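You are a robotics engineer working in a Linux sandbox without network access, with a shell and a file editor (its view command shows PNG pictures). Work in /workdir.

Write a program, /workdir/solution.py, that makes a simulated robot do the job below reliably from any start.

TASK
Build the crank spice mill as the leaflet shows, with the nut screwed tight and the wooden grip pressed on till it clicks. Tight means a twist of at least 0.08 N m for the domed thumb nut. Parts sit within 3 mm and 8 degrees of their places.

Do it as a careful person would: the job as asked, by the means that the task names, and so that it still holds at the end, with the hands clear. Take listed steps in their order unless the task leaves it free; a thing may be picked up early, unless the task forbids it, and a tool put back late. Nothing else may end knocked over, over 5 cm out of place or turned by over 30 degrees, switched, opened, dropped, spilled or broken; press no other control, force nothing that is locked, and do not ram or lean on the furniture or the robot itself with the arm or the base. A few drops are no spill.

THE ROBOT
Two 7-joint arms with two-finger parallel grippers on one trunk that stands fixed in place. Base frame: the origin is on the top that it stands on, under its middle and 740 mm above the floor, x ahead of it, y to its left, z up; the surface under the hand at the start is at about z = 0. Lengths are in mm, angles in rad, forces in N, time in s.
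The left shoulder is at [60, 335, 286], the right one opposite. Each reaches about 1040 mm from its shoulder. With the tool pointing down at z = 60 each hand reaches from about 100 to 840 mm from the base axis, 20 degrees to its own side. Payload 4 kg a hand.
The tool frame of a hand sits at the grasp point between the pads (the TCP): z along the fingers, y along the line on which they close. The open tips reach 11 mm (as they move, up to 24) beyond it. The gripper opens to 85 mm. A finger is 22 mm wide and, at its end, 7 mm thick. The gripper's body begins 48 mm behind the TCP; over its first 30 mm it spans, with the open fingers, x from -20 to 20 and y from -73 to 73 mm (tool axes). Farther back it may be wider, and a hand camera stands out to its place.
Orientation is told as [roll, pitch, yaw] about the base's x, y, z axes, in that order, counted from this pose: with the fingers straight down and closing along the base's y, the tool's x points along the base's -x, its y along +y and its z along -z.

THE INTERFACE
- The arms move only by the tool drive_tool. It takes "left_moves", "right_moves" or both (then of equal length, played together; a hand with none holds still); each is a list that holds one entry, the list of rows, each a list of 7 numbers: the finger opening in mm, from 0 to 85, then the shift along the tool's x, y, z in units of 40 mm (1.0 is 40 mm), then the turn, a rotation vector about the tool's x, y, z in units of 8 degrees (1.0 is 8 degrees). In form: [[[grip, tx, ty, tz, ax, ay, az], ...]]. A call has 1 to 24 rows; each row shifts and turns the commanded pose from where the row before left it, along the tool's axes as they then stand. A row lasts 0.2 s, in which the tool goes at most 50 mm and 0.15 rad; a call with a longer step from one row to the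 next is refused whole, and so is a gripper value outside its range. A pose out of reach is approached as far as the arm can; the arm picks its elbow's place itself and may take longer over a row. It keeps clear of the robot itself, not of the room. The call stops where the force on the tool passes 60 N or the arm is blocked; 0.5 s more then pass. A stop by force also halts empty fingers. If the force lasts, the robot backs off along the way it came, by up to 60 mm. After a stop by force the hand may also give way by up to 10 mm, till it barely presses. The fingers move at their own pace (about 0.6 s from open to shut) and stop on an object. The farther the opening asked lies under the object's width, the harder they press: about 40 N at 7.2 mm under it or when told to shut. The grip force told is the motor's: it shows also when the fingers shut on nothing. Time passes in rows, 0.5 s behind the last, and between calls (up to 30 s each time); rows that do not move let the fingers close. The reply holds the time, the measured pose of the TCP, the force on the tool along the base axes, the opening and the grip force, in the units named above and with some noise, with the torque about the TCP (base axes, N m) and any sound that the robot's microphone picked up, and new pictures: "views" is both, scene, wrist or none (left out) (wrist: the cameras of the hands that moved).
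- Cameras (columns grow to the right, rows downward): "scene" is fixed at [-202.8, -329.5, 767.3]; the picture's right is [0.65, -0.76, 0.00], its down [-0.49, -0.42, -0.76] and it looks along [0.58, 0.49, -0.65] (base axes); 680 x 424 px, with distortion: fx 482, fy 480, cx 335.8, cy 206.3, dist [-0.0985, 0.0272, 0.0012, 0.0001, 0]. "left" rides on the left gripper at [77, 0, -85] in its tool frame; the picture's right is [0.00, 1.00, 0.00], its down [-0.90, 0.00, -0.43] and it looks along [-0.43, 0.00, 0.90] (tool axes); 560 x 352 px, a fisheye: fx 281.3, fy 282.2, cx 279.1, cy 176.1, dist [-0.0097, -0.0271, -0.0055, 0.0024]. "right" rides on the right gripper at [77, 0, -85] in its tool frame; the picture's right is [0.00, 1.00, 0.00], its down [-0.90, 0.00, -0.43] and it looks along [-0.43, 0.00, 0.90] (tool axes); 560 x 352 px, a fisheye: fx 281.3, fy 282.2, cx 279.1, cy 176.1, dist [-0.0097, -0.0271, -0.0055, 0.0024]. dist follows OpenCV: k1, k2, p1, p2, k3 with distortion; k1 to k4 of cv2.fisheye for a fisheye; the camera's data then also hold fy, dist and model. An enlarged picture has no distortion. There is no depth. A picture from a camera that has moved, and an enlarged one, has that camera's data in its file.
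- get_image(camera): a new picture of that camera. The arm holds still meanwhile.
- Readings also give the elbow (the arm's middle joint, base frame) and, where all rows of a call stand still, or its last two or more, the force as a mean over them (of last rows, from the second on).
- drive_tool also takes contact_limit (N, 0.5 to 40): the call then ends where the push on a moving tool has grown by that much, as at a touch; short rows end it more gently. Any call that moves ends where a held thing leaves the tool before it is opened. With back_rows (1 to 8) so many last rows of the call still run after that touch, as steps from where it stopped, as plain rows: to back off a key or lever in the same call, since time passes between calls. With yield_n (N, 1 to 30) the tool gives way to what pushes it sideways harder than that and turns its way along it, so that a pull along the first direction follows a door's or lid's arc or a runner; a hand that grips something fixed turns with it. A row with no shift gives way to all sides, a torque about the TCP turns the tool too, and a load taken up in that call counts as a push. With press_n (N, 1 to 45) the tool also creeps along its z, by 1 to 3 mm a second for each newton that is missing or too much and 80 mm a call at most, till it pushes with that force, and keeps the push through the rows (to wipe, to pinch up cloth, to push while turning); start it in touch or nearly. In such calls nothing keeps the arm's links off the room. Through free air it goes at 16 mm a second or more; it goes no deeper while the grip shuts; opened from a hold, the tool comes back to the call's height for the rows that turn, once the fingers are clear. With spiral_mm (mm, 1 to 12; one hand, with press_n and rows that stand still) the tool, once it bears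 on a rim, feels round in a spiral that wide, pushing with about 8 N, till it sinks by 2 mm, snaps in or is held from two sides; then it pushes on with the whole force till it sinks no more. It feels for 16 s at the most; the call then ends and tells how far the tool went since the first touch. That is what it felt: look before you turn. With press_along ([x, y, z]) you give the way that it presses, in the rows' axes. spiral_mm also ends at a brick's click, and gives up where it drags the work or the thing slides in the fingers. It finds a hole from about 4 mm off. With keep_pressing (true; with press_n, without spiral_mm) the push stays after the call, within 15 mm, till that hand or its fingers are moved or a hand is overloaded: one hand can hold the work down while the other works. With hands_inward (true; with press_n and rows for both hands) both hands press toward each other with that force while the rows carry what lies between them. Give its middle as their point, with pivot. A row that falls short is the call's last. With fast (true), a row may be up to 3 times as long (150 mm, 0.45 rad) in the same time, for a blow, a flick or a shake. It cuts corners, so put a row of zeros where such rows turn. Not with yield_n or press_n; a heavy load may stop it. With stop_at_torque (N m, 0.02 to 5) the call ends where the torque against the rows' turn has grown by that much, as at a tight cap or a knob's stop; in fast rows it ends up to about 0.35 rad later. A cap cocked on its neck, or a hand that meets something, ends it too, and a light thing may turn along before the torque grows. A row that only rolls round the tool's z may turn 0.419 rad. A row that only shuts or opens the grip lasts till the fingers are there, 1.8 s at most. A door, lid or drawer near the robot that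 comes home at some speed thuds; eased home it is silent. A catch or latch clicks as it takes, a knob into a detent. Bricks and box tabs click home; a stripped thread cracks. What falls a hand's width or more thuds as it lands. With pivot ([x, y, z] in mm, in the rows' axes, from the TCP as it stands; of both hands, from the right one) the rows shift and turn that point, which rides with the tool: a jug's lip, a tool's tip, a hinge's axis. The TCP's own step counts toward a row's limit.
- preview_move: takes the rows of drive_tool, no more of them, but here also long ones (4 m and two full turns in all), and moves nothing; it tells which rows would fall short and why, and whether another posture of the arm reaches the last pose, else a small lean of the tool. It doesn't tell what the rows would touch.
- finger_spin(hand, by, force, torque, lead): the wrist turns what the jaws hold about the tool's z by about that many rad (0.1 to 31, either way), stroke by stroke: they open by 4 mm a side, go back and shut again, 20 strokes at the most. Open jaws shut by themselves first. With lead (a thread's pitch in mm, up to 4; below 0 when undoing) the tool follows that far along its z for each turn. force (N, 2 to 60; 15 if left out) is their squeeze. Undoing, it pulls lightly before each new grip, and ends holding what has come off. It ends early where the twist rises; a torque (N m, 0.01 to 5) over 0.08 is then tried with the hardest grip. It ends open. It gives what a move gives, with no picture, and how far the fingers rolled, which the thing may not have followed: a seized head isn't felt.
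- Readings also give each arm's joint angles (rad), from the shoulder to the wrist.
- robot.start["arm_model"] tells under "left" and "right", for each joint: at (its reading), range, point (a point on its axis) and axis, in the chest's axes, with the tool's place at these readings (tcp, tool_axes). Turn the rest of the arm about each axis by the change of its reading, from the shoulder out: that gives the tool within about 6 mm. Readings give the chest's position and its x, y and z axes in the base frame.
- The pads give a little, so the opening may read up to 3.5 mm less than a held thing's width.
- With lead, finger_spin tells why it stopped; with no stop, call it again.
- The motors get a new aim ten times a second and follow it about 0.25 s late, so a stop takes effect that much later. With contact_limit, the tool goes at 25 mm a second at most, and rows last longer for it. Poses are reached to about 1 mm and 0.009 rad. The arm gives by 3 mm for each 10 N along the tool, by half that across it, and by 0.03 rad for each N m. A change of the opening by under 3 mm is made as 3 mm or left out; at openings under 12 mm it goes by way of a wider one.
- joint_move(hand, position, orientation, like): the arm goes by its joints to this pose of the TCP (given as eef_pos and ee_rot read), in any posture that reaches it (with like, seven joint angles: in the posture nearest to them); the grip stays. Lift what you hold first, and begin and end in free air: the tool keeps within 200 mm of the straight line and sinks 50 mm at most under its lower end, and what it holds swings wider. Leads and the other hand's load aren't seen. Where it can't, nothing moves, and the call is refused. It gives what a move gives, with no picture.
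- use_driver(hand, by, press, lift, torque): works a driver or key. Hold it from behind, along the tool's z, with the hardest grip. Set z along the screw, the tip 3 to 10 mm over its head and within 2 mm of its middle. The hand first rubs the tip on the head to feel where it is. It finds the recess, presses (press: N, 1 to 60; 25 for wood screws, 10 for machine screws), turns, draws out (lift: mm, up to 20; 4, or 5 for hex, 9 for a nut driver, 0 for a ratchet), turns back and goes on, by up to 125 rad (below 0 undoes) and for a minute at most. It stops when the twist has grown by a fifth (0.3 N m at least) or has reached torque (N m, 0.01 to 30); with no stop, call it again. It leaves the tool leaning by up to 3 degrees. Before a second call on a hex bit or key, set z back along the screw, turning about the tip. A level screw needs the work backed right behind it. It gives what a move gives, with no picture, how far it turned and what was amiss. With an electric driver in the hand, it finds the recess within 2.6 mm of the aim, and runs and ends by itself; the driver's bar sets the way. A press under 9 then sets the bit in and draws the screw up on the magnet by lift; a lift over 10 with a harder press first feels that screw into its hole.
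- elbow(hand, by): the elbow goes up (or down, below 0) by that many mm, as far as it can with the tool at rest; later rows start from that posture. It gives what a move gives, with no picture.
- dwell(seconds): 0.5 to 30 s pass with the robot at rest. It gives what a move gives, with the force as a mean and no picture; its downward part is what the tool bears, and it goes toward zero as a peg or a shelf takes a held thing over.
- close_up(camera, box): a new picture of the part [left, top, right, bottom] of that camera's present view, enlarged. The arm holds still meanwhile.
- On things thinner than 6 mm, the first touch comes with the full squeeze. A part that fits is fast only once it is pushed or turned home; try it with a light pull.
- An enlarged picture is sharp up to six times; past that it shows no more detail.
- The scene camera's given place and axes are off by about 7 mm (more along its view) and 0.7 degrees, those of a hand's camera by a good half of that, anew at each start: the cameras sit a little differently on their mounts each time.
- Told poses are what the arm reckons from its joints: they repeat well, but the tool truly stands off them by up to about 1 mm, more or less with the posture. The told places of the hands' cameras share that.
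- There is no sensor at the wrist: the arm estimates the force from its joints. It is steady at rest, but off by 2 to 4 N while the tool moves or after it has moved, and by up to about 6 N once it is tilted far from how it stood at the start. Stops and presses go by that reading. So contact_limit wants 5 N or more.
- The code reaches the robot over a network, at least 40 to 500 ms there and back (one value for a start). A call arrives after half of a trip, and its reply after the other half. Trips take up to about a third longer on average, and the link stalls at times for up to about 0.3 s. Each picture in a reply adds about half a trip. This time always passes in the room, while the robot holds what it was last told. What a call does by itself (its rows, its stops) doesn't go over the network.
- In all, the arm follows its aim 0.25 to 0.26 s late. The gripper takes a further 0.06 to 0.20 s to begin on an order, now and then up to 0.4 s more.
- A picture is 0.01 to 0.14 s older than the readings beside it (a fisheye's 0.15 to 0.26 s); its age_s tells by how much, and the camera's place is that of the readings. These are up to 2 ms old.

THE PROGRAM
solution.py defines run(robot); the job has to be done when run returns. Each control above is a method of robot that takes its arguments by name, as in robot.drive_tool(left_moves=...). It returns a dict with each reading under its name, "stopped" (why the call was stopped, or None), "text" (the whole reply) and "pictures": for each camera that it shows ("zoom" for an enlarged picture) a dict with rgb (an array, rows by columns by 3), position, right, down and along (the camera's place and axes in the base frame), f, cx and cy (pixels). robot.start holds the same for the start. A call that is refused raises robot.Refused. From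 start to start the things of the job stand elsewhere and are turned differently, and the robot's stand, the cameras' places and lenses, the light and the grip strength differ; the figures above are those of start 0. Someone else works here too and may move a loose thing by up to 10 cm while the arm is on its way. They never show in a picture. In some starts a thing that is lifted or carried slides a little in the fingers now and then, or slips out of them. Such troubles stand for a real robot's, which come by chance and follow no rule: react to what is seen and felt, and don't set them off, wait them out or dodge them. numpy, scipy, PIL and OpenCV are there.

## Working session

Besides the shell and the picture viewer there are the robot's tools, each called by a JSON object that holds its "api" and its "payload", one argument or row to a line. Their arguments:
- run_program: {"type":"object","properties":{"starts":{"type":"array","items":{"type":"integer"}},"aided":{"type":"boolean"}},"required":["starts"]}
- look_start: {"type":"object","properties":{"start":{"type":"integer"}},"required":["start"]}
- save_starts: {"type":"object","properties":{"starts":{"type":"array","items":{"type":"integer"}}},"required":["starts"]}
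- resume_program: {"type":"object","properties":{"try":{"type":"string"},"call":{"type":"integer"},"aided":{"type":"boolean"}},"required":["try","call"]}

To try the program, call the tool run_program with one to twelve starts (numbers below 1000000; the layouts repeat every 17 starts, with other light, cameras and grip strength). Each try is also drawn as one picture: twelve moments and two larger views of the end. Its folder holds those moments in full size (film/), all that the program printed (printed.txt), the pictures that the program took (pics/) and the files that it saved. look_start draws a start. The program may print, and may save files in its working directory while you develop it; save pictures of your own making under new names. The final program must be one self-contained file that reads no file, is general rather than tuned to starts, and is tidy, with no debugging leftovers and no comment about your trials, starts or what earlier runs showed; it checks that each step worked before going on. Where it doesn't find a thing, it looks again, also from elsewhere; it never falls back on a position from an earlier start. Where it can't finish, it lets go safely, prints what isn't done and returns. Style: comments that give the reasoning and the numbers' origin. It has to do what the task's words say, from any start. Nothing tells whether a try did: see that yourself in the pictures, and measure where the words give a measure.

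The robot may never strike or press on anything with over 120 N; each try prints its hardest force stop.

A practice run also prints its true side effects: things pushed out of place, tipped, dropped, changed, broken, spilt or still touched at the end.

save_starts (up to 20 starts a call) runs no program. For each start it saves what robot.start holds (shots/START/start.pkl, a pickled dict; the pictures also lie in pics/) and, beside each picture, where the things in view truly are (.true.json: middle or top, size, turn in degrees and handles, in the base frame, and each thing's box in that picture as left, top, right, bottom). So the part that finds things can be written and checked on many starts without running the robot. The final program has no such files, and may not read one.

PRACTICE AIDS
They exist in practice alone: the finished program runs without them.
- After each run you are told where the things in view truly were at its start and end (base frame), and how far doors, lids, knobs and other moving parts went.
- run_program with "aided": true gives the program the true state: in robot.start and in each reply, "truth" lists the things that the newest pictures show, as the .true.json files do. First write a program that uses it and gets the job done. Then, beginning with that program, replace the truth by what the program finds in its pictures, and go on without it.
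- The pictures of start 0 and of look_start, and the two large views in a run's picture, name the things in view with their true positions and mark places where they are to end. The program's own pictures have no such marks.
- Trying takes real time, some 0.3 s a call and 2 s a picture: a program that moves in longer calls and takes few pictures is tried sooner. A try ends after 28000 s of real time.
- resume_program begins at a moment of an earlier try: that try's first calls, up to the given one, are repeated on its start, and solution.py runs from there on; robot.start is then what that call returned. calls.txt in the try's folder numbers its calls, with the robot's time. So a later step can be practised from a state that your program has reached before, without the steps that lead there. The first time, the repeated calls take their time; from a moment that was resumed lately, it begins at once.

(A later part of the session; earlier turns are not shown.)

```bash
cd /workdir; cat dev/p1_frames.py dev/p2_view.py dev/p3_shape.py
```

```text
import collections
import functools
import itertools

import cv2
import numpy as np
from scipy.optimize import least_squares
from scipy.spatial.transform import Rotation

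# ======================================================================================
# Frames. A pose is a 4 x 4 matrix; lengths are in mm and angles in rad.
# ======================================================================================

UP = np.array([0.0, 0.0, 1.0])
FINGERS_DOWN = np.diag([-1.0, 1.0, -1.0])  # the tool's axes at roll = pitch = yaw = 0


class Trouble(Exception):
    """A step didn't work out. The text says what was seen or felt."""


def pose(rotation=None, place=(0, 0, 0)):
    matrix = np.eye(4)
    if rotation is not None:
        matrix[:3, :3] = rotation
    matrix[:3, 3] = place
    return matrix


def inverse(frame):
    return pose(frame[:3, :3].T, -frame[:3, :3].T @ frame[:3, 3])


def carry(frame, points):
    """Points given in a frame, told in that frame's parent."""
    return np.asarray(points, float) @ frame[:3, :3].T + frame[:3, 3]


def shifted(frame, by):
    return pose(frame[:3, :3], frame[:3, 3] + by)


def turn(vector):
    return Rotation.from_rotvec(np.array(vector, float)).as_matrix()


def turn_vector(rotation):
    return Rotation.from_matrix(rotation).as_rotvec()


def about_z(angle):
    return turn([0, 0, angle])


def unit(vectors):
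    vectors = np.asarray(vectors, float)
    return vectors / (np.linalg.norm(vectors, axis=-1, keepdims=True) + 1e-12)


def wrap(angle, period=2 * np.pi):
    return (angle + period / 2) % period - period / 2


def heading(vector):
    return np.arctan2(vector[1], vector[0])


def level(angle):
    """The level unit vector with that heading."""
    return np.array([np.cos(angle), np.sin(angle), 0.0])


def angle_between(a, b):
    return np.arctan2(np.linalg.norm(np.cross(a, b)), np.dot(a, b))


def angle_about(axis, a, b):
    """The signed angle from direction a to direction b, both square to the axis."""
    return np.arctan2(np.cross(a, b) @ axis, np.dot(a, b))


def turn_onto(a, b):
    """The shortest turn that takes direction a to direction b."""
    return turn(unit(np.cross(a, b)) * angle_between(a, b))


def downward(yaw, lean=0.0):
    """Tool axes with the fingers down, then leant about the line on which they close.
    A lean below 0 swings the fingertips ahead, away from the camera's side."""
    return about_z(yaw) @ turn([0, lean, 0]) @ FINGERS_DOWN


def blend(a, b, share):
    between = turn_vector(a[:3, :3].T @ b[:3, :3])
    return pose(a[:3, :3] @ turn(share * between), a[:3, 3] + share * (b[:3, 3] - a[:3, 3]))


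def circle(count):
    return np.arange(count) * 2 * np.pi / count


def ball(centre, radius):
    """Six points that span a ball."""
    return centre + radius * np.vstack([np.eye(3), -np.eye(3)])


def upright(frame, height):
    """The level frame over the same spot and with the same heading, at that height."""
    return pose(about_z(heading(frame[:3, 0])), [*frame[:2, 3], height])


def tilt(frame):
    return angle_between(frame[:3, 2], UP)


def gap(a, b):
    """How far two poses are apart, as (mm, rad)."""
    return (np.linalg.norm(a[:3, 3] - b[:3, 3]),
            np.linalg.norm(turn_vector(a[:3, :3].T @ b[:3, :3])))


# ======================================================================================
# Pictures
# ======================================================================================

def told_camera(picture):
    axes = np.stack([picture["right"], picture["down"], picture["along"]], axis=1)
    return pose(Rotation.from_matrix(axes).as_matrix(), picture["position"])


class View:
    """A picture with its lens and its place. A hand camera's place is reckoned from the
    tool's pose and the arm's mount, so that a later calibration improves old views too."""

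    def __init__(self, picture, arm=None):
        self.rgb = np.ascontiguousarray(picture["rgb"])
        self.focal = np.array([picture["f"], picture.get("fy", picture["f"])], float)
        self.centre = np.array([picture["cx"], picture["cy"]], float)
        self.lens = picture.get("model")
        self.dist = picture.get("dist")
        self.size = np.array(self.rgb.shape[1::-1])
        self.told = told_camera(picture)
        self.arm = arm
        self.tool = arm.pose if arm else None
        self.opening = arm.width if arm else None

    @property
    def camera(self):
        return self.tool @ self.arm.mount if self.arm else self.told

    def project(self, points):
        """Pixels of points of the base frame."""
        return self.pixels(carry(inverse(self.camera), points))

    def pixels(self, points):
        """Pixels of points of the camera's frame, by OpenCV's lens models."""
        across, depth = points[..., :2], points[..., 2:]
        if self.lens == "fisheye":
            radius = np.linalg.norm(across, axis=-1, keepdims=True) + 1e-9
            angle = np.minimum(np.arctan2(radius, depth), 1.5)
            flat = across / radius * angle * np.polyval([*self.dist[::-1], 1], angle ** 2)
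        else:
            flat = across / np.maximum(depth, 1e-3)
            if self.lens:
                k1, k2, p1, p2, k3 = self.dist
                x, y = flat[..., :1], flat[..., 1:]
                r2 = x * x + y * y
                skew = np.concatenate([2 * p1 * x * y + p2 * (r2 + 2 * x * x),
                                       2 * p2 * x * y + p1 * (r2 + 2 * y * y)], axis=-1)
                flat = flat * np.polyval([k3, k2, k1, 1], r2) + skew
        return flat * self.focal + self.centre

    def rays(self, pixels):
        """Unit rays in the camera's frame, for a fisheye or an enlarged picture."""
        flat = (np.asarray(pixels, float) - self.centre) / self.focal
        if self.lens != "fisheye":
            return unit(np.concatenate([flat, np.ones_like(flat[..., :1])], axis=-1))
        radius = angle = np.linalg.norm(flat, axis=-1, keepdims=True) + 1e-9
        for _ in range(10):
            angle = radius / np.polyval([*self.dist[::-1], 1], angle ** 2)
        return np.concatenate([flat / radius * np.sin(angle), np.cos(angle)], axis=-1)

    def shows(self, pixels, margin=2):
        inside = np.all((pixels >= margin) & (pixels <= self.size - 1 - margin), axis=-1)
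        if self.lens == "fisheye":  # its corners are black beyond about 1 rad off the axis
            inside &= np.linalg.norm((pixels - self.centre) / self.focal, axis=-1) < 0.97
        return inside


def sample(image, pixels):
    """An image's values at an array of pixel places with two leading axes."""
    pixels = pixels.astype(np.float32)
    return cv2.remap(image, pixels[..., 0], pixels[..., 1], cv2.INTER_LINEAR,
                     borderMode=cv2.BORDER_REPLICATE)


# ======================================================================================
# Shapes: solids that tell which of their edges a camera can see
# ======================================================================================

SKIN = 0.25  # solids count as this much thinner, so that they don't hide their own edges


def line_edge(a, b, spacing):
    """Rows of (point, direction) along a straight edge, short of its corners."""
    a, b = np.array(a, float), np.array(b, float)
    count = max(2, int(np.linalg.norm(b - a) / spacing))
    points = a + np.outer((np.arange(count) + 0.5) / count, b - a)
    return np.hstack([points, np.tile(unit(b - a), (count, 1))])


def ring_edge(radius, height, count):
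    angle = circle(count)
    cos, sin, zero = np.cos(angle), np.sin(angle), np.zeros(count)
    return np.stack([radius * cos, radius * sin, zero + height, -sin, cos, zero], axis=1)


class Box:
    """A block, given by its extent along x, y and z."""

    def __init__(self, x, y, z):
        self.low, self.high = np.sort(np.array([x, y, z], float), axis=1).T
        self.corners = np.array(list(itertools.product(*zip(self.low, self.high))))

    def holds(self, points, skin=SKIN):
        inside = np.abs(points - (self.low + self.high) / 2) < (self.high - self.low) / 2 - skin
        return inside[..., 0] & inside[..., 1] & inside[..., 2]

    def distance(self, points):
        outside = np.maximum(self.low - points, points - self.high)
        return np.linalg.norm(np.maximum(outside, 0), axis=-1) + np.minimum(outside.max(-1), 0)

    def crossed(self, points, eye):
        """Whether the block lies between each point and the eye."""
        ends = (np.array([self.low, self.high])[:, None] - points) / (eye - points + 1e-9)
        enter, leave = ends.min(axis=0).max(axis=-1), ends.max(axis=0).min(axis=-1)
        return (enter < leave) & (leave > 0) & (enter < 1)

    def edges(self, _eye, spacing):
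        found = []
        for axis in range(3):
            for picks in ((0, 0), (0, 1), (1, 0), (1, 1)):
                a = np.where(np.insert(picks, axis, 0), self.high, self.low)
                b = np.where(np.insert(picks, axis, 1), self.high, self.low)
                found.append(line_edge(a, b, spacing))
        return np.vstack(found)

    def surface(self, spacing):
        ticks = [np.linspace(a, b, int(np.ceil((b - a) / spacing)) + 1)
                 for a, b in zip(self.low, self.high)]
        points = np.stack(np.meshgrid(*ticks), axis=-1).reshape(-1, 3)
        return points[~self.holds(points)]


class Lathe:
    """A turned solid: its section as (radius, height) corners, counter-clockwise."""

    GRID = 10  # cells to the mm in the table of what is inside

    def __init__(self, section):
        self.section = np.array(section, float)
        self.origin = np.array([-1.0, self.section[:, 1].min() - 1])
        cells = np.round((self.section - self.origin) * self.GRID).astype(np.int32)
        cells[self.section[:, 0] == 0, 0] = 0
        filled = cv2.fillPoly(np.zeros(cells.max(axis=0)[::-1] + self.GRID, np.uint8), [cells], 1)
        self.depth = (cv2.distanceTransform(filled, cv2.DIST_L2, 3)
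                      - cv2.distanceTransform(1 - filled, cv2.DIST_L2, 3)) / self.GRID

    def holds(self, points, skin=SKIN):
        column = (np.hypot(points[..., 0], points[..., 1]) - self.origin[0]) * self.GRID
        row = (points[..., 2] - self.origin[1]) * self.GRID
        return self.depth[np.clip(row, 0, self.depth.shape[0] - 1).astype(int),
                          np.clip(column, 0, self.depth.shape[1] - 1).astype(int)] > skin

    def edges(self, eye, spacing):
        """Sharp corners, and the outline where the surface turns away from the eye."""
        sides = np.roll(self.section, -1, axis=0) - self.section
        normals = unit(sides[:, ::-1] * [1, -1])
        found = []
        for k, (radius, height) in enumerate(self.section):
            if radius > 0:
                ring = ring_edge(radius, height, int(np.clip(2 * np.pi * radius / spacing, 16, 96)))
                if normals[k - 1] @ normals[k] > np.cos(0.55):  # too blunt to show by itself
                    sight = np.stack([ring[:, :2] @ eye[:2] / radius - radius,
                                      eye[2] - ring[:, 2]], axis=1)
                    ring = ring[(sight @ normals[k - 1]) * (sight @ normals[k]) < 0]
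                found.append(ring)
            outward, upward = normals[k]
            if outward > 0.05 and np.linalg.norm(sides[k]) > 1.5:
                cosine = (radius - upward * (eye[2] - height) / outward) / np.hypot(*eye[:2] + 1e-9)
                for sign in (-1, 1) if abs(cosine) < 0.97 else ():
                    ray = level(heading(eye) + sign * np.arccos(cosine))
                    far = self.section[k] + sides[k]
                    found.append(line_edge(radius * ray + height * UP, far[0] * ray + far[1] * UP,
                                           spacing))
        return np.vstack(found)

    def surface(self, spacing):
        rings = []
        for a, b in zip(self.section, np.roll(self.section, -1, axis=0)):
            for radius, height in np.linspace(a, b, int(np.linalg.norm(b - a) / spacing) + 2)[:-1]:
                rings.append(ring_edge(radius, height, int(2 * np.pi * radius / spacing) + 4))
        return np.vstack(rings)[:, :3]


class Placed:
    """A solid that is shifted or turned within its shape."""

    def __init__(self, solid, place, rotation=None):
        self.solid, self.frame = solid, pose(rotation, place)

    @property
    def corners(self):
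        return carry(self.frame, self.solid.corners)

    def distance(self, points):
        return self.solid.distance(carry(inverse(self.frame), points))

    def holds(self, points, skin=SKIN):
        return self.solid.holds(carry(inverse(self.frame), points), skin)

    def edges(self, eye, spacing):
        found = self.solid.edges(carry(inverse(self.frame), eye), spacing)
        return np.hstack([carry(self.frame, found[:, :3]), found[:, 3:] @ self.frame[:3, :3].T])

    def surface(self, spacing):
        return carry(self.frame, self.solid.surface(spacing))


class Shape:
    """Solids less hollows. `grain` is how far the real edges stray from these (mm)."""

    def __init__(self, solids, hollows=(), spacing=2.0, grain=0.15):
        self.solids, self.hollows = list(solids), list(hollows)
        self.spacing, self.grain = spacing, grain
        cloud = np.vstack([piece.surface(5.0) for piece in self.solids + self.hollows])
        self.cloud = cloud[self.holds(cloud, -SKIN) & ~self.holds(cloud)]
        self.low, self.high = self.cloud.min(axis=0), self.cloud.max(axis=0)
        self.box, self.middle = Box(*zip(self.low, self.high)), (self.low + self.high) / 2
        self.reach = np.linalg.norm(self.cloud - self.middle, axis=1).max()

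    def holds(self, points, skin=SKIN):
        inside = np.any([piece.holds(points, skin) for piece in self.solids], axis=0)
        for piece in self.hollows:
            inside &= ~piece.holds(points, -skin)
        return inside

    def top(self):
        """Points on the faces that show from above, a little in from their edges."""
        ticks = [np.arange(a, b, step) for a, b, step in zip(self.low, self.high, (2, 2, 0.5))]
        grid = np.stack(np.meshgrid(*ticks), axis=-1)[:, :, ::-1]
        inside = self.holds(grid, 0.6)
        return grid[(*np.indices(inside.shape[:2]), inside.argmax(axis=2))][inside.any(axis=2)]

    def surround(self, frame):
        """Points round the shape with this pose, with room for it to have slid down."""
        points = carry(frame, self.cloud[::len(self.cloud) // 200 + 1])
        return (points[:, None] + np.vstack([ball(0, 7.0), -20 * UP])).reshape(-1, 3)

    def hides(self, points, eye):
        """Whether the shape lies between each point and the eye (all in the shape's frame)."""
        sight = unit(eye - points)
        nearest = np.einsum("ij,ij->i", self.middle - points, sight)
        aside = np.linalg.norm(points + nearest[:, None] * sight - self.middle, axis=1)
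        near = (aside < self.reach) & (nearest > -self.reach)
        steps = np.maximum(nearest[near] - self.reach, 0.5)[:, None] + np.linspace(
            0, 2 * self.reach, int(min(self.reach * 2.5, 90)))
        hidden = np.zeros(len(points), bool)
        hidden[near] = self.holds(points[near, None] + steps[..., None] * sight[near, None]).any(1)
        return hidden

    def edges(self, eye):
        """Rows of (point, direction) on the edges that show from the eye."""
        return self.edges_from(tuple(np.round(eye / 5) * 5 + 0.1))  # 5 mm change next to nothing

    @functools.lru_cache(maxsize=400)
    def edges_from(self, eye):
        eye = np.array(eye)
        found = np.vstack([piece.edges(eye, self.spacing) for piece in self.solids + self.hollows])
        found = found[self.holds(found[:, :3], -SKIN) & ~self.holds(found[:, :3])]
        return found[~self.hides(found[:, :3], eye)]


def tip_reach(opening):
    """How far the fingertips stand beyond the TCP: they swing on links 57 mm long, from
    11 mm when open to 24 mm when nearly shut."""
    return np.sqrt(57.0 ** 2 - (opening / 2 - 6.5) ** 2) - 33.3


@functools.lru_cache(maxsize=200)
def gripper(opening):
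    """The gripper as blocks in the tool's frame, measured in pictures from the other hand.
    First come the wrist, the block behind it and the camera, which its own camera can't see."""
    tip, half = tip_reach(opening), opening / 2
    blocks = [Box((-44, 44), (-44, 44), (-340, -98)), Box((-70, -35), (-19, 19), (-130, -83)),
              Box((35, 98), (-22, 22), (-130, -82)), Box((-20, 20), (-43, 43), (-100, -48))]
    links = np.linspace((half, half + 32, tip - 42), (0, 63 + 0.1 * opening, -70 - 0.3 * opening), 5)
    for side in (-1, 1):
        blocks += [Box((-11, 11), (side * half, side * (half + 7)), (tip - 38, tip)),
                   Box((-8, 8), (side * half, side * (half + 14)), (tip - 45, tip - 6))]
        for lower, upper in zip(links, links[1:]):
            blocks.append(Box((-16, 16), (side * upper[0], side * max(lower[1], upper[1])),
                              (lower[2], upper[2])))
    return blocks
```

```bash
cd /workdir; cat dev/p4_fit.py dev/p5_chart.py
```

```text
# ======================================================================================
# Fitting a shape to the edges in pictures
# ======================================================================================

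SLIDE, SWIVEL, LIFT, TILT = (0, 1), (5,), (2,), (3, 4)  # the six freedoms, by their index
VIEW_SLACK = 0.35  # mm by which single views may disagree, as the told poses are a little off
COMPASS = np.arange(12) * np.pi / 12
MOUNT_SWAY = (5, 5, 5, 0.01, 0.01, 0.01)  # a hand camera's told place is off by 4 mm, 0.4 degrees


def tones(view):
    """The picture on a scale on which edges are about as strong in shade as in light."""
    if not hasattr(view, "tones"):
        view.tones = np.log(view.rgb.astype(np.float32) + 25)
    return view.tones


def visible_edges(shape, frame, view, others=()):
    """Points and directions (base frame) of the shape's edges that the view shows."""
    eye = view.camera[:3, 3]
    edges = shape.edges(carry(inverse(frame), eye))
    points, directions = carry(frame, edges[:, :3]), edges[:, 3:] @ frame[:3, :3].T
    keep = view.shows(view.project(points), 4)
    keep &= np.linalg.norm(np.cross(directions, unit(points - eye)), axis=1) > 0.2
    if view.arm:
        local = carry(inverse(view.tool), points)
        for block in gripper(view.opening)[3:]:
            keep &= ~block.crossed(local, view.arm.mount[:3, 3])
    for other, place in others:
        into = inverse(place)
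        keep &= ~other.hides(carry(into, points), carry(into, eye))
    return points[keep], directions[keep]


class Edges:
    """The steps in brightness or colour that a view shows across a set of model edges."""

    def __init__(self, view, points, directions, span):
        self.view, self.points = view, points
        pixels = view.project(points)
        along = unit(view.project(points + 0.2 * directions) - pixels)
        across = along[:, ::-1] * [1, -1]
        # How many pixels an edge moves across itself for a mm along each base axis.
        self.rate = np.stack([np.sum((view.project(points + axis) - pixels) * across, axis=1)
                              for axis in np.eye(3) * 0.1], axis=1) / 0.1
        self.scale = np.linalg.norm(self.rate, axis=1) + 1e-6
        self.rate /= self.scale[:, None]
        self.across = across
        reach = int(np.clip(span * np.median(self.scale), 4, 70)) + 3
        steps = np.arange(-reach, reach + 1)
        lines = pixels[:, None] + steps[None, :, None] * across[:, None]
        profile = sum(sample(tones(view), lines + side * along[:, None]) for side in (-2, 0, 2)) / 3
        slope = cv2.sepFilter2D(profile, -1, np.array([-1, -2, 0, 2, 1]) / 8, np.ones(1))
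        strength = np.sqrt(np.mean(slope ** 2, axis=2)) * view.shows(lines)
        before, middle, after = strength[:, 1:-3], strength[:, 2:-2], strength[:, 3:-1]
        peak = (middle > before) & (middle >= after)
        fine = 0.5 * (before - after) / np.minimum(before - 2 * middle + after, -1e-9)
        self.offsets = (steps[2:-2] + np.where(peak, fine, 0)) / self.scale[:, None]
        # Grain and wood figure stay near 0.005 a pixel; real edges reach 0.03 and more.
        self.weights = peak * middle ** 2 / (middle ** 2 + 0.016 ** 2)

    def rates(self, pivot, axes):
        """How far each edge moves across itself for a shift along, and a turn about, the axes."""
        return np.hstack([self.rate @ axes, np.cross(self.points - pivot, self.rate) @ axes])

    def match(self, moved, width):
        """For edges moved across by so many mm: the gap to the likeliest step, and its weight."""
        width = np.maximum(width, 0.7 / self.scale)[:, None]
        gaps = self.offsets - moved[:, None]
        likely = self.weights * np.exp(-0.5 * (gaps / width) ** 2)
        best = np.arange(len(gaps)), likely.argmax(axis=1)
        return gaps[best], likely[best]

    def share(self, weights):
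        """The share of the edges that is borne out, in the direction where that is least:
        the long lines of a rim or of the wood's figure don't pass for a whole thing."""
        facing = (self.across @ [np.cos(COMPASS), np.sin(COMPASS)]) ** 2 + 0.02
        return np.min(weights @ facing / (facing.sum(axis=0) + 2))  # a few points prove little


class Fit:
    """A shape's fitted pose, with the share of its edges that each view bears out."""

    def __init__(self, frame, shares, counts):
        self.frame, self.shares = frame, np.array(shares)
        self.count = int(np.sum(counts))
        self.share = float(np.average(shares, weights=np.add(counts, 1e-6))) if shares else 0.0


def share_of(found):
    return found.share


def fit(shape, frame, views, free, doubt=2.0, others=(), axes=None, sway=None, calibrate=()):
    """Move a shape from a pose that is some `doubt` mm off until its edges meet those in the
    views. `free` lists the freedoms, along and about `axes` (the base's if left out); `sway`
    tells how far each may be expected to go (mm or rad). The camera mounts of the arms in
    `calibrate` are fitted as well."""
    axes = np.eye(3) if axes is None else axes
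    free = list(free)
    sway = np.array([20, 20, 20, 0.5, 0.5, 1.0] if sway is None else sway, float)[free]
    # The unknowns: the freedoms, six for each mount, and a small shift of each view.
    mounts = {arm: len(free) + 6 * k + np.arange(6) for k, arm in enumerate(calibrate)}
    kept = len(free) + 6 * len(mounts)
    stiffness = np.concatenate([sway, np.tile(MOUNT_SWAY, len(mounts)),
                                np.full(3 * len(views), VIEW_SLACK)]) ** -2.0
    total = np.zeros(len(stiffness))
    widths = [max(doubt * 0.55 ** k, shape.grain) for k in range(9)
              if doubt * 0.55 ** (k - 1) > shape.grain] + [shape.grain]
    shares, counts = [], []
    for width in widths:
        pivot = carry(frame, shape.middle)
        sets = []
        for k, view in enumerate(views):
            points, directions = visible_edges(shape, frame, view, others)
            if len(points) < 6:
                continue
            edges = Edges(view, points, directions, 3.5 * width + 1)
            effect = np.zeros((len(points), len(stiffness)))
            effect[:, :len(free)] = edges.rates(pivot, axes)[:, free]
            if view.arm in mounts:
                effect[:, mounts[view.arm]] = -edges.rates(view.camera[:3, 3], view.camera[:3, :3])
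            effect[:, kept + 3 * k:kept + 3 * k + 3] = edges.rate * (len(views) > 1)
            sets.append((edges, effect))
        taken = total * (np.arange(len(total)) < kept)  # what frame and mounts already hold
        for _ in range(6):
            normal, pull = np.diag(stiffness), -stiffness * total
            shares, counts = [], []
            for edges, effect in sets:
                gaps, weights = edges.match(effect @ (total - taken), width)
                shares.append(edges.share(weights))
                counts.append(len(weights))
                # Neighbouring points share their errors: about four count as one.
                weights = weights / (4 * np.maximum(width, 0.7 / edges.scale) ** 2)
                normal = normal + effect.T @ (effect * weights[:, None])
                pull = pull + effect.T @ (gaps * weights)
            total = total + np.linalg.solve(normal, pull)
        change, step = total - taken, np.zeros(6)
        step[free] = change[:len(free)]
        frame = pose(turn(axes @ step[3:]), pivot + axes @ step[:3]) @ shifted(frame, -pivot)
        for arm, columns in mounts.items():
            arm.mount = arm.mount @ pose(turn(change[columns[3:]]), change[columns[:3]])
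    return Fit(frame, shares, counts)


# ======================================================================================
# Searching the bench for a shape
# ======================================================================================

def clear_pixels(view):
    """1 where a view shows the room, 0 outside its field and on its own gripper."""
    if not hasattr(view, "clear"):
        grid = np.stack(np.meshgrid(*map(np.arange, view.size)), axis=-1)
        view.clear = view.shows(grid, 4).astype(np.float32)
        for block in gripper(view.opening)[3:] if view.arm else ():
            outline = view.project(carry(view.tool, block.surface(20.0))).astype(np.int32)
            cv2.fillConvexPoly(view.clear, cv2.convexHull(outline), 0)
        view.clear = cv2.erode(view.clear, np.ones((9, 9)))
    return view.clear


class Chart:
    """Views laid over each other on level planes. Only the edges that lie at a plane's own
    height fall together there, so matching a thing plane by plane also tests its height."""

    CELL = 1.5  # mm; about what a pixel spans from the height of the survey
    RISE = 4.0  # mm between planes
    TOP = 90.0  # higher edges lie too near the cameras to be in several views
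    MESH = 8  # the lens model is worked out for every eighth cell, and interpolated

    def __init__(self, views, low, high):
        self.views, self.low = list(views), np.array(low, float)
        knots = [np.arange(a, b, self.CELL * self.MESH) + self.CELL * (self.MESH - 1) / 2
                 for a, b in zip(low, high)]
        self.mesh = np.stack([*np.meshgrid(*knots), np.zeros([len(k) for k in knots[::-1]])], -1)
        self.planes = {}

    def plane(self, height):
        """The edges on a plane, as two channels: the cosine and sine of twice the heading
        of the step across them, which makes light-to-dark and dark-to-light the same."""
        if height not in self.planes:
            edges, weights = 0, 0
            for view in self.views:
                sight = view.camera[:3, 3] - self.mesh - height * UP
                steep = unit(sight)[..., 2:] ** 4  # slanting views blur and hide more
                fine = cv2.resize(np.concatenate([view.project(self.mesh + height * UP), steep], -1)
                                  .astype(np.float32), None, fx=self.MESH, fy=self.MESH)
                weight = sample(clear_pixels(view), fine) * fine[..., 2]
                image = sample(tones(view), fine)
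                dx, dy = (cv2.Sobel(image, -1, *order, scale=1 / 8) for order in ((1, 0), (0, 1)))
                mean = np.full((1, 3), 1 / 3)
                cos, sin = cv2.transform(dx * dx - dy * dy, mean), cv2.transform(2 * dx * dy, mean)
                gain = weight / (cv2.magnitude(cos, sin) + 0.025 ** 2)
                edges, weights = edges + cv2.merge([cos * gain, sin * gain]), weights + weight
            self.planes[height] = edges / (weights[..., None] + 0.02)
        return self.planes[height]

    def guesses(self, shape, stances, period):
        """Likely poses of a shape as (score, frame), the best first. The stances tell how it
        may lie on the bench; it looks the same after a turn by `period` (0 if it is round)."""
        pool = int(np.clip(shape.reach / 22, 1, 3))  # large things are sought on coarser cells
        cell, margin = pool * self.CELL, int(shape.reach / (pool * self.CELL)) + 1

        @functools.cache
        def pooled(height):
            small = cv2.resize(self.plane(height), None, fx=1 / pool, fy=1 / pool,
                               interpolation=cv2.INTER_AREA)
            return [np.pad(channel, margin) for channel in cv2.split(small)]

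        def scores(frame):
            edges = shape.edges(carry(inverse(frame), 600 * UP))
            points, directions = carry(frame, edges[:, :3]), edges[:, 3:] @ frame[:3, :3].T
            lying = np.flatnonzero((np.abs(directions[:, 2]) < 0.92) & (points[:, 2] < self.TOP))
            lying = lying[::len(lying) // 90 + 1]
            total = 0
            for point, direction in zip(points[lying], directions[lying]):
                cos, sin = pooled(round(point[2] / self.RISE) * self.RISE)
                column, row = np.round(point[:2] / cell).astype(int) + margin
                window = np.s_[row:row + len(cos) - 2 * margin,
                               column:column + len(cos[0]) - 2 * margin]
                twice = 2 * heading(direction) + np.pi
                total += cv2.addWeighted(cos[window], np.cos(twice), sin[window], np.sin(twice), 0)
            return total / len(lying)

        tried = [pose(about_z(yaw)) @ shifted(stance, carry(stance, shape.middle) * [-1, -1, 0])
                 for stance in stances for yaw in np.arange(0, period or 0.01, 2.5 / margin)]
        best, which = -1, 0
        for k, score in enumerate(map(scores, tried)):
            best, which = np.maximum(score, best), np.where(score > best, k, which)
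        peaks = np.argwhere((best >= cv2.dilate(best, np.ones((7, 7)))) & (best > 0.1))
        for row, column in sorted(peaks, key=lambda peak: -best[tuple(peak)])[:150]:
            place = self.low + np.array([column, row]) * cell + (cell - self.CELL) / 2
            yield float(best[row, column]), shifted(tried[which[row, column]], [*place, 0])
```

```bash
cd /workdir; cat dev/p6_arm.py dev/p7_parts.py
```

```text
# ======================================================================================
# Arms
# ======================================================================================

ROW_MM, ROW_RAD = 40.0, np.radians(8)  # the units of a row of drive_tool
MOST_ROWS = 24
UPPER_ARM, FOREARM, HAND = 421.0, 314.0, 310.0  # between the joints' points in arm_model
NOMINAL_MOUNT = pose(np.array([[0, -0.9024, -0.431], [1, 0, 0], [0, -0.431, 0.9024]]),
                     [77, 0, -85])
WIDE_OPEN = 85.0
OUT_OF_REACH = "out of reach"  # the words of a reply in which a row fell short


class Rig:
    """The robot with its latest readings."""

    def __init__(self, robot):
        self.robot = robot
        self.reading = robot.start
        self.left, self.right = Arm(self, "left"), Arm(self, "right")
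        self.arms = (self.left, self.right)
        self.heard = ""  # what the microphone picked up since this was last cleared

    def call(self, control, **arguments):
        try:
            self.reading = getattr(self.robot, control)(**arguments)
        except self.robot.Refused as refusal:
            raise Trouble(f"{control} was refused: {refusal}") from refusal
        self.heard += "".join(line for line in self.reading["text"].splitlines()
                              if line.startswith("heard"))
        return self.reading

    def other(self, arm):
        return self.right if arm is self.left else self.left


class Arm:
    """One arm, its gripper and its camera."""

    def __init__(self, rig, side):
        self.rig, self.side = rig, side
        model = rig.robot.start["arm_model"][side]
        self.shoulder = np.add(rig.reading["chest position"], [*model["point"][0][:2], 0])
        # The left arm's turning joints count the other way round.
        self.mirror = np.where(np.arange(7) % 2, 1.0, np.sign(model["axis"][0][2]))
        self.mount = NOMINAL_MOUNT  # the camera in the tool's frame
        self.aim = self.pose  # rows count from the commanded pose, so it is kept track of
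        self.opening = min(WIDE_OPEN, self.width)
        self.load = None  # what it holds
        self.needed = False  # whether it has to stay where it is

    def read(self, name):
        return np.array(self.rig.reading[f"{self.side}_{name}"], float)

    @property
    def pose(self):
        axes = Rotation.from_euler("xyz", self.read("ee_rot")).as_matrix() @ FINGERS_DOWN
        return pose(axes, self.read("eef_pos"))

    @property
    def width(self):
        return float(self.read("grip_width"))

    # ---------------------------------------------------------------- reach

    def posture(self, tool):
        """The joint angles for a tool pose with the elbow straight up, as the right arm
        counts them, and the distance from shoulder to wrist. The last angle, the roll, is 0
        with the camera on the side away from the shoulder."""
        fingers = tool[:3, 2]
        span = tool[:3, 3] - HAND * fingers - self.shoulder
        stretch = np.linalg.norm(span)
        at_wrist, at_shoulder = (
            np.arccos(np.clip((stretch ** 2 + a ** 2 - b ** 2) / (2 * stretch * a), -1, 1))
            for a, b in ((FOREARM, UPPER_ARM), (UPPER_ARM, FOREARM)))
        sideways = level(heading(span) + np.pi / 2)
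        forearm = turn(sideways * at_wrist) @ unit(span)
        hinge = unit(np.cross(forearm, fingers))
        hinge = hinge if hinge @ sideways >= 0 else -hinge
        return np.array([heading(span), angle_between(UP, span) - at_shoulder, 0.0,
                         at_wrist + at_shoulder, angle_about(-forearm, sideways, hinge),
                         angle_about(hinge, forearm, fingers),
                         angle_about(-fingers, -hinge, tool[:3, 1])]), stretch

    def strain(self, tool):
        """0 well inside the joints' ranges, 1 or more at their ends. The elbow's range gives
        stretches of 244 to 735 mm; the wrist bends by 2.04 and rolls by 3.05 rad. An upper arm
        that leans back may meet the scene camera, or come forward again turned over; and the
        arms meet when one is 110 mm from the other's shoulder."""
        joints, stretch = self.posture(tool)
        ends = carry(tool, [0 * UP, -HAND * UP]) - self.shoulder * [1, -1, 1]
        return max(0.0, (310 - stretch) / 55, (stretch - 670) / 57, (abs(joints[5]) - 1.6) / 0.4,
                   (abs(joints[6]) - 2.1) / 0.7, (0.2 - joints[1]) / 0.2,
                   (210 - np.hypot(*ends.T[:2]).min()) / 70)

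    def route_strain(self, route):
        """The strain along a route. The roll is counted on from its reading, as the wrist
        can't pass from one end of its range to the other."""
        strains = list(map(self.strain, route))
        rolls = np.abs(np.unwrap([self.read("joint angles")[6] * self.mirror[6],
                                  *(self.posture(tool)[0][6] for tool in route)]))
        return (max(0.3, *strains) + 0.3 * np.mean(strains)
                + 5 * max(0, rolls.max() - 3.15, max(strains) - 0.9))

    def routes(self, start, goal):
        """Lists of poses from start to goal: straight or round the shoulder, with the hand
        turning either way."""
        a, b = start[:3, 3] - self.shoulder, goal[:3, 3] - self.shoulder
        short = wrap(heading(goal[:3, 1]) - heading(start[:3, 1]))
        for spin in (short, short - np.copysign(2 * np.pi, short)):
            unspun = pose(about_z(-spin) @ goal[:3, :3], goal[:3, 3])
            distance, angle = gap(start, unspun)
            shares = np.linspace(0, 1, int(max(distance / 30, (angle + abs(spin)) / 0.2)) + 2)[1:]
            for bow in (0.0, 0.5, 1.0):
                route = []
                for share in shares:
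                    straight = blend(start, unspun, share)
                    radius = (1 - share) * np.hypot(*a[:2]) + share * np.hypot(*b[:2])
                    arc = radius * level(heading(a) + share * wrap(heading(b) - heading(a)))
                    aside = (self.shoulder + arc - straight[:3, 3]) * [1, 1, 0]
                    route.append(pose(about_z(share * spin) @ straight[:3, :3],
                                      straight[:3, 3] + bow * aside))
                yield route

    # ---------------------------------------------------------------- moves

    def rows_to(self, goals, step, turn_step):
        """Rows, and the pose after each, that lead through the goals in straight lines."""
        rows, here = [], self.aim
        for goal in goals:
            distance, angle = gap(here, goal)
            count = int(max(1, np.ceil(distance / step), np.ceil(angle / turn_step)))
            start = here
            for k in range(1, count + 1):
                there = blend(start, goal, k / count)
                change = inverse(here) @ there
                numbers = [self.opening, *change[:3, 3] / ROW_MM,
                           *turn_vector(change[:3, :3]) / ROW_RAD]
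                rows.append(([float(number) for number in numbers], there))
                here = there
        return rows

    def drive(self, *goals, step=35.0, turn_step=0.13, rest=0, **options):
        """Go through the goals; `rest` rows more let the arm come to a stand. Returns why
        the move was stopped, or None."""
        rows = self.rows_to(list(goals) + [goals[-1]] * rest, step, turn_step)
        for first in range(0, len(rows), MOST_ROWS):
            part = rows[first:first + MOST_ROWS]
            moves = {f"{self.side}_moves": [[row for row, _ in part]]}
            reply = self.rig.call("drive_tool", **moves, **options)
            stopped = reply["stopped"] or (OUT_OF_REACH if OUT_OF_REACH in reply["text"] else None)
            self.aim = part[-1][1]
            if stopped:
                self.aim = self.pose
                return stopped
        return None

    def go(self, *goals, **options):
        """A move through free air, which has to arrive."""
        self.arrived(goals[-1], self.drive(*goals, **options))

    def arrived(self, goal, stopped):
        for _ in range(2):
            distance, angle = gap(self.pose, goal)
            if distance < 9 and angle < 0.06 and stopped in (None, OUT_OF_REACH):
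                return
            stopped = stopped or self.drive(goal, rest=3)  # it may only be lagging
        self.aim = self.pose
        raise Trouble(f"the {self.side} hand fell {distance:.0f} mm and {angle:.2f} rad short"
                      f" ({stopped or 'no reason given'})")

    def settle(self, goal, within=0.25, tries=5):
        """The joints stick by up to 1 mm; the readings show that, so aim off against it."""
        for _ in range(tries):
            distance, angle = gap(self.pose, goal)
            if distance < within and angle < 0.006:
                return
            here = self.pose
            axes = blend(pose(), pose(goal[:3, :3] @ here[:3, :3].T), 0.7)[:3, :3]
            self.drive(pose(axes @ self.aim[:3, :3],
                            self.aim[:3, 3] + 0.7 * (goal[:3, 3] - here[:3, 3])), rest=1)

    def swing(self, goal):
        """Go by the joints, and arrive with the elbow straight up."""
        like = self.posture(goal)[0] * self.mirror
        angles = Rotation.from_matrix(goal[:3, :3] @ FINGERS_DOWN).as_euler("xyz")
        stopped = self.rig.call("joint_move", hand=self.side, position=goal[:3, 3].tolist(),
                                orientation=angles.tolist(), like=like.tolist())["stopped"]
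        self.aim = goal
        self.arrived(goal, stopped)

    def turned_over(self):
        """Whether the shoulder or the wrist is in another posture than the reckoned one."""
        strays = self.read("joint angles") * self.mirror - self.posture(self.pose)[0]
        return max(abs(strays[0]), abs(strays[4])) > np.pi / 2

    def hanging(self, bearing, radius, height):
        """The pose with the fingers down and the wrist unrolled, told from the shoulder."""
        return pose(downward(bearing + np.pi),
                    self.shoulder * [1, 1, 0] + radius * level(bearing) + height * UP)

    def raise_elbow(self):
        """The reach is reckoned for an elbow straight up, but it drifts aside in long moves."""
        joints = self.read("joint angles")
        if abs(joints[2] * np.sin(joints[1])) > 0.25:
            self.rig.call("elbow", hand=self.side, by=300)

    def jaws(self, opening):
        self.opening = float(np.clip(opening, 0, WIDE_OPEN))
        self.drive(self.aim)

    # ---------------------------------------------------------------- looks

    def snap(self):
        return View(self.rig.robot.get_image(camera=self.side)["pictures"][self.side], self)

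    def zoom(self, points):
        """An enlarged picture of the patch that holds these points."""
        whole = View(self.rig.robot.start["pictures"][self.side], self)
        pixels = whole.project(points)
        low, high = pixels.min(axis=0), pixels.max(axis=0)
        half = max(np.max(high - low) / 2, 32)  # a smaller patch would show no more detail
        corners = np.clip((low + high) / 2 + [[-half], [half]], 0, whole.size)
        if np.min(corners[1] - corners[0]) < 24:
            return self.snap()
        box = np.round(corners).astype(int).ravel().tolist()
        return View(self.rig.robot.close_up(camera=self.side, box=box)["pictures"]["zoom"], self)

    def looking_at(self, point, height, yaw, slant, lean):
        """The tool pose from which the camera sees a point from that height above it, along a
        line that is `slant` off the vertical."""
        axes = downward(yaw, lean)
        eye = point + height * (UP - np.tan(slant) * level(yaw))
        return pose(axes, eye - axes @ self.mount[:3, 3])

    def easy_yaw(self, point):
        """The yaw at which the wrist is in the middle of its roll over a point."""
        return heading(self.shoulder - point)


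# ======================================================================================
# The things on the bench. All sizes were measured in enlarged pictures. A thing's frame
# stands in the middle of its foot, with z up.
# ======================================================================================

def square(half, low, high):
    return Box((-half, half), (-half, half), (low, high))


def rod(radius, low, high, chamfer=0.0):
    top = [(radius, high - chamfer), (radius - chamfer, high)] if chamfer else [(radius, high)]
    return Lathe([(0, low), (radius, low), *top, (0, high)])


def washer(radius, height):
    """A part that slides on the 8 mm shaft: a 9 mm hole and chamfers of 1 mm."""
    return Lathe([(4.5, 1), (5.5, 0), (radius - 1, 0), (radius, 1), (radius, height - 1),
                  (radius - 1, height), (5.5, height), (4.5, height - 1)])


def tray(width, rim, rests=()):
    """Of a tray only the rim and the rests show edges; its walls slope into its floor."""
    bars = [Box((-width / 2, width / 2), (side * 150, side * 147), (rim - 1.5, rim)) for side in (-1, 1)]
    bars += [Box((side * width / 2, side * (width / 2 - 3)), (-150, 150), (rim - 1.5, rim))
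             for side in (-1, 1)]
    blocks = [Box((x - 3.5, x + 3.5), (85, 116), (TRAY_FLOOR, 12.5)) for x in rests]
    return Shape(bars + blocks, spacing=8.0, grain=0.8)


TRAY_FLOOR = 4.0
TRAYS = ("burr tray", "crank tray")
FURNITURE = (*TRAYS, "leaflet")
SPINDLE_TOP = 146.6
PIN = np.array([78.0, 0.0, 24.0])  # the tip of the crank's pin
CRANK_PIN = Placed(Lathe([(0, 5.7), (3, 5.7), (3, 22), (1.9, 24), (0, 24)]), [PIN[0], 0, 0])
SPINDLE_END = [square(2.95, 125.5, 135.8), rod(2.5, 135.8, SPINDLE_TOP, 1)]
KNOB = Lathe([(0, 7.6), (3.7, 7.6), (3.7, 16), (6, 16), (7.8, 18), (7.8, 24), (6, 26), (0, 26)])
KNOB_WIDTH = 15.6
SHAPES = {
    # The drawer's mouth is on the body's -y side.
    "body": Shape([square(62, 0, 12), square(50, 12, 76), square(54, 76, 86)],
                  [rod(20.4, 76, 86), Box((-40, 40), (-50, 40), (12, 47.4)), square(40, 47.4, 76)],
                  spacing=3.0),
    # The drawer's frame stands at the back face of its front plate; it slides in along y.
    "drawer": Shape([Box((-39, 39), (0, 86), (0, 31.4)), Box((-43.8, 43.8), (-7.6, 0), (0, 38.8)),
                     Placed(KNOB, [0, 0, 20], turn([np.pi / 2, 0, 0]))],
                    [Box((-35.2, 35.2), (0, 82), (4, 31.4))], spacing=3.0, grain=0.3),
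    "ring burr": Shape([Lathe([(15, 0), (19.8, 0), (19.8, 18), (26, 18), (26, 29.2), (25.2, 30),
                               (15.8, 30), (15, 29.2)])]),
    "spindle": Shape([rod(3, 0, 10), Lathe([(0, 10), (13.3, 10), (13.3, 18), (5.5, 39), (0, 39)]),
                      rod(4, 39, 125.5, 1), *SPINDLE_END]),
    "hopper": Shape([Lathe([(27, 0), (29.8, 0), (29.8, 11.5), (46, 39.5), (46, 49.2), (45.2, 50),
                            (43.7, 50), (43.7, 40), (27, 12)])], spacing=3.0),
    "cover": Shape([Lathe([(4.5, 0), (42, 0), (42, 6), (46, 6), (46, 8), (12, 14.2), (12, 25.2),
                           (11.2, 26), (5.3, 26), (4.5, 25.2)])], spacing=3.0),
    "collar": Shape([washer(9, 12)], spacing=1.0),
    "setting ring": Shape([washer(17.6, 10)], spacing=1.5, grain=0.25),
    # The crank's frame stands under its eye, with x toward the pin.
    "crank": Shape([square(8.9, 0, 8), Box((8.9, 85.8), (-5.8, 5.8), (0.3, 5.7)), CRANK_PIN],
                   [square(3.4, 0, 8)], spacing=1.5, grain=0.2),
    "nut": Shape([Lathe([(0, 0), (11.6, 0), (11.6, 11.5), (11.1, 12.5), (9, 17.3), (5, 20), (0, 20)])],
                 spacing=1.0, grain=0.25),
    "grip": Shape([Lathe([(0, 0), (8.8, 0), (13, 8.4), (14, 19.4), (13.1, 26.4), (8, 32), (0, 33)])],
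                  spacing=1.5, grain=0.25),
    "burr tray": tray(230, 16),
    "crank tray": tray(200, 13, rests=(-19.5, 34.5)),
    # The leaflet's frame stands under the middle of its lower edge; it leans back along y.
    "leaflet": Shape([Placed(Box((-210, 210), (0, 3), (0, 297)), [0, 0, 0], turn([-0.47, 0, 0]))],
                     spacing=10.0, grain=1.5),
}
# Two details that are measured by themselves, from close up.
TIP = Shape([rod(4, 100, 125.5, 1), *SPINDLE_END], spacing=0.6)
CRANK_END = Shape([Box((50, 85.8), (-5.8, 5.8), (0.3, 5.7)), CRANK_PIN], spacing=0.7)

# After what turn about its z a thing looks the same again. Those left out are round.
PERIODS = {"body": np.pi / 2, "drawer": 2 * np.pi, "crank": 2 * np.pi, "burr tray": np.pi,
           "crank tray": np.pi, "leaflet": np.pi}

# Green less blue, in tones, as the least and the most. Steel measures 0.03 to 0.26, pale
# wood 0.29 to 0.45 and brass 0.40 to 0.83; the rest is room for the light's colour.
STEEL, WOOD, BRASS = (-0.15, 0.29), (0.22, 0.56), (0.33, 1.2)
HUES = {"drawer": WOOD, "grip": WOOD, "hopper": BRASS, "setting ring": BRASS, "nut": BRASS,
        "ring burr": STEEL, "cover": STEEL, "collar": STEEL, "crank": STEEL}
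# Green itself, in tones. The crank measures 4.2 to 4.8, and a tray 4.9 to 5.6. The collar
# measures 4.9 to 5.3, and the spindle's socket, which is of its size, 4.0 to 4.5.
SHADES = {"crank": (0, 5.0), "collar": (4.6, 6)}
```

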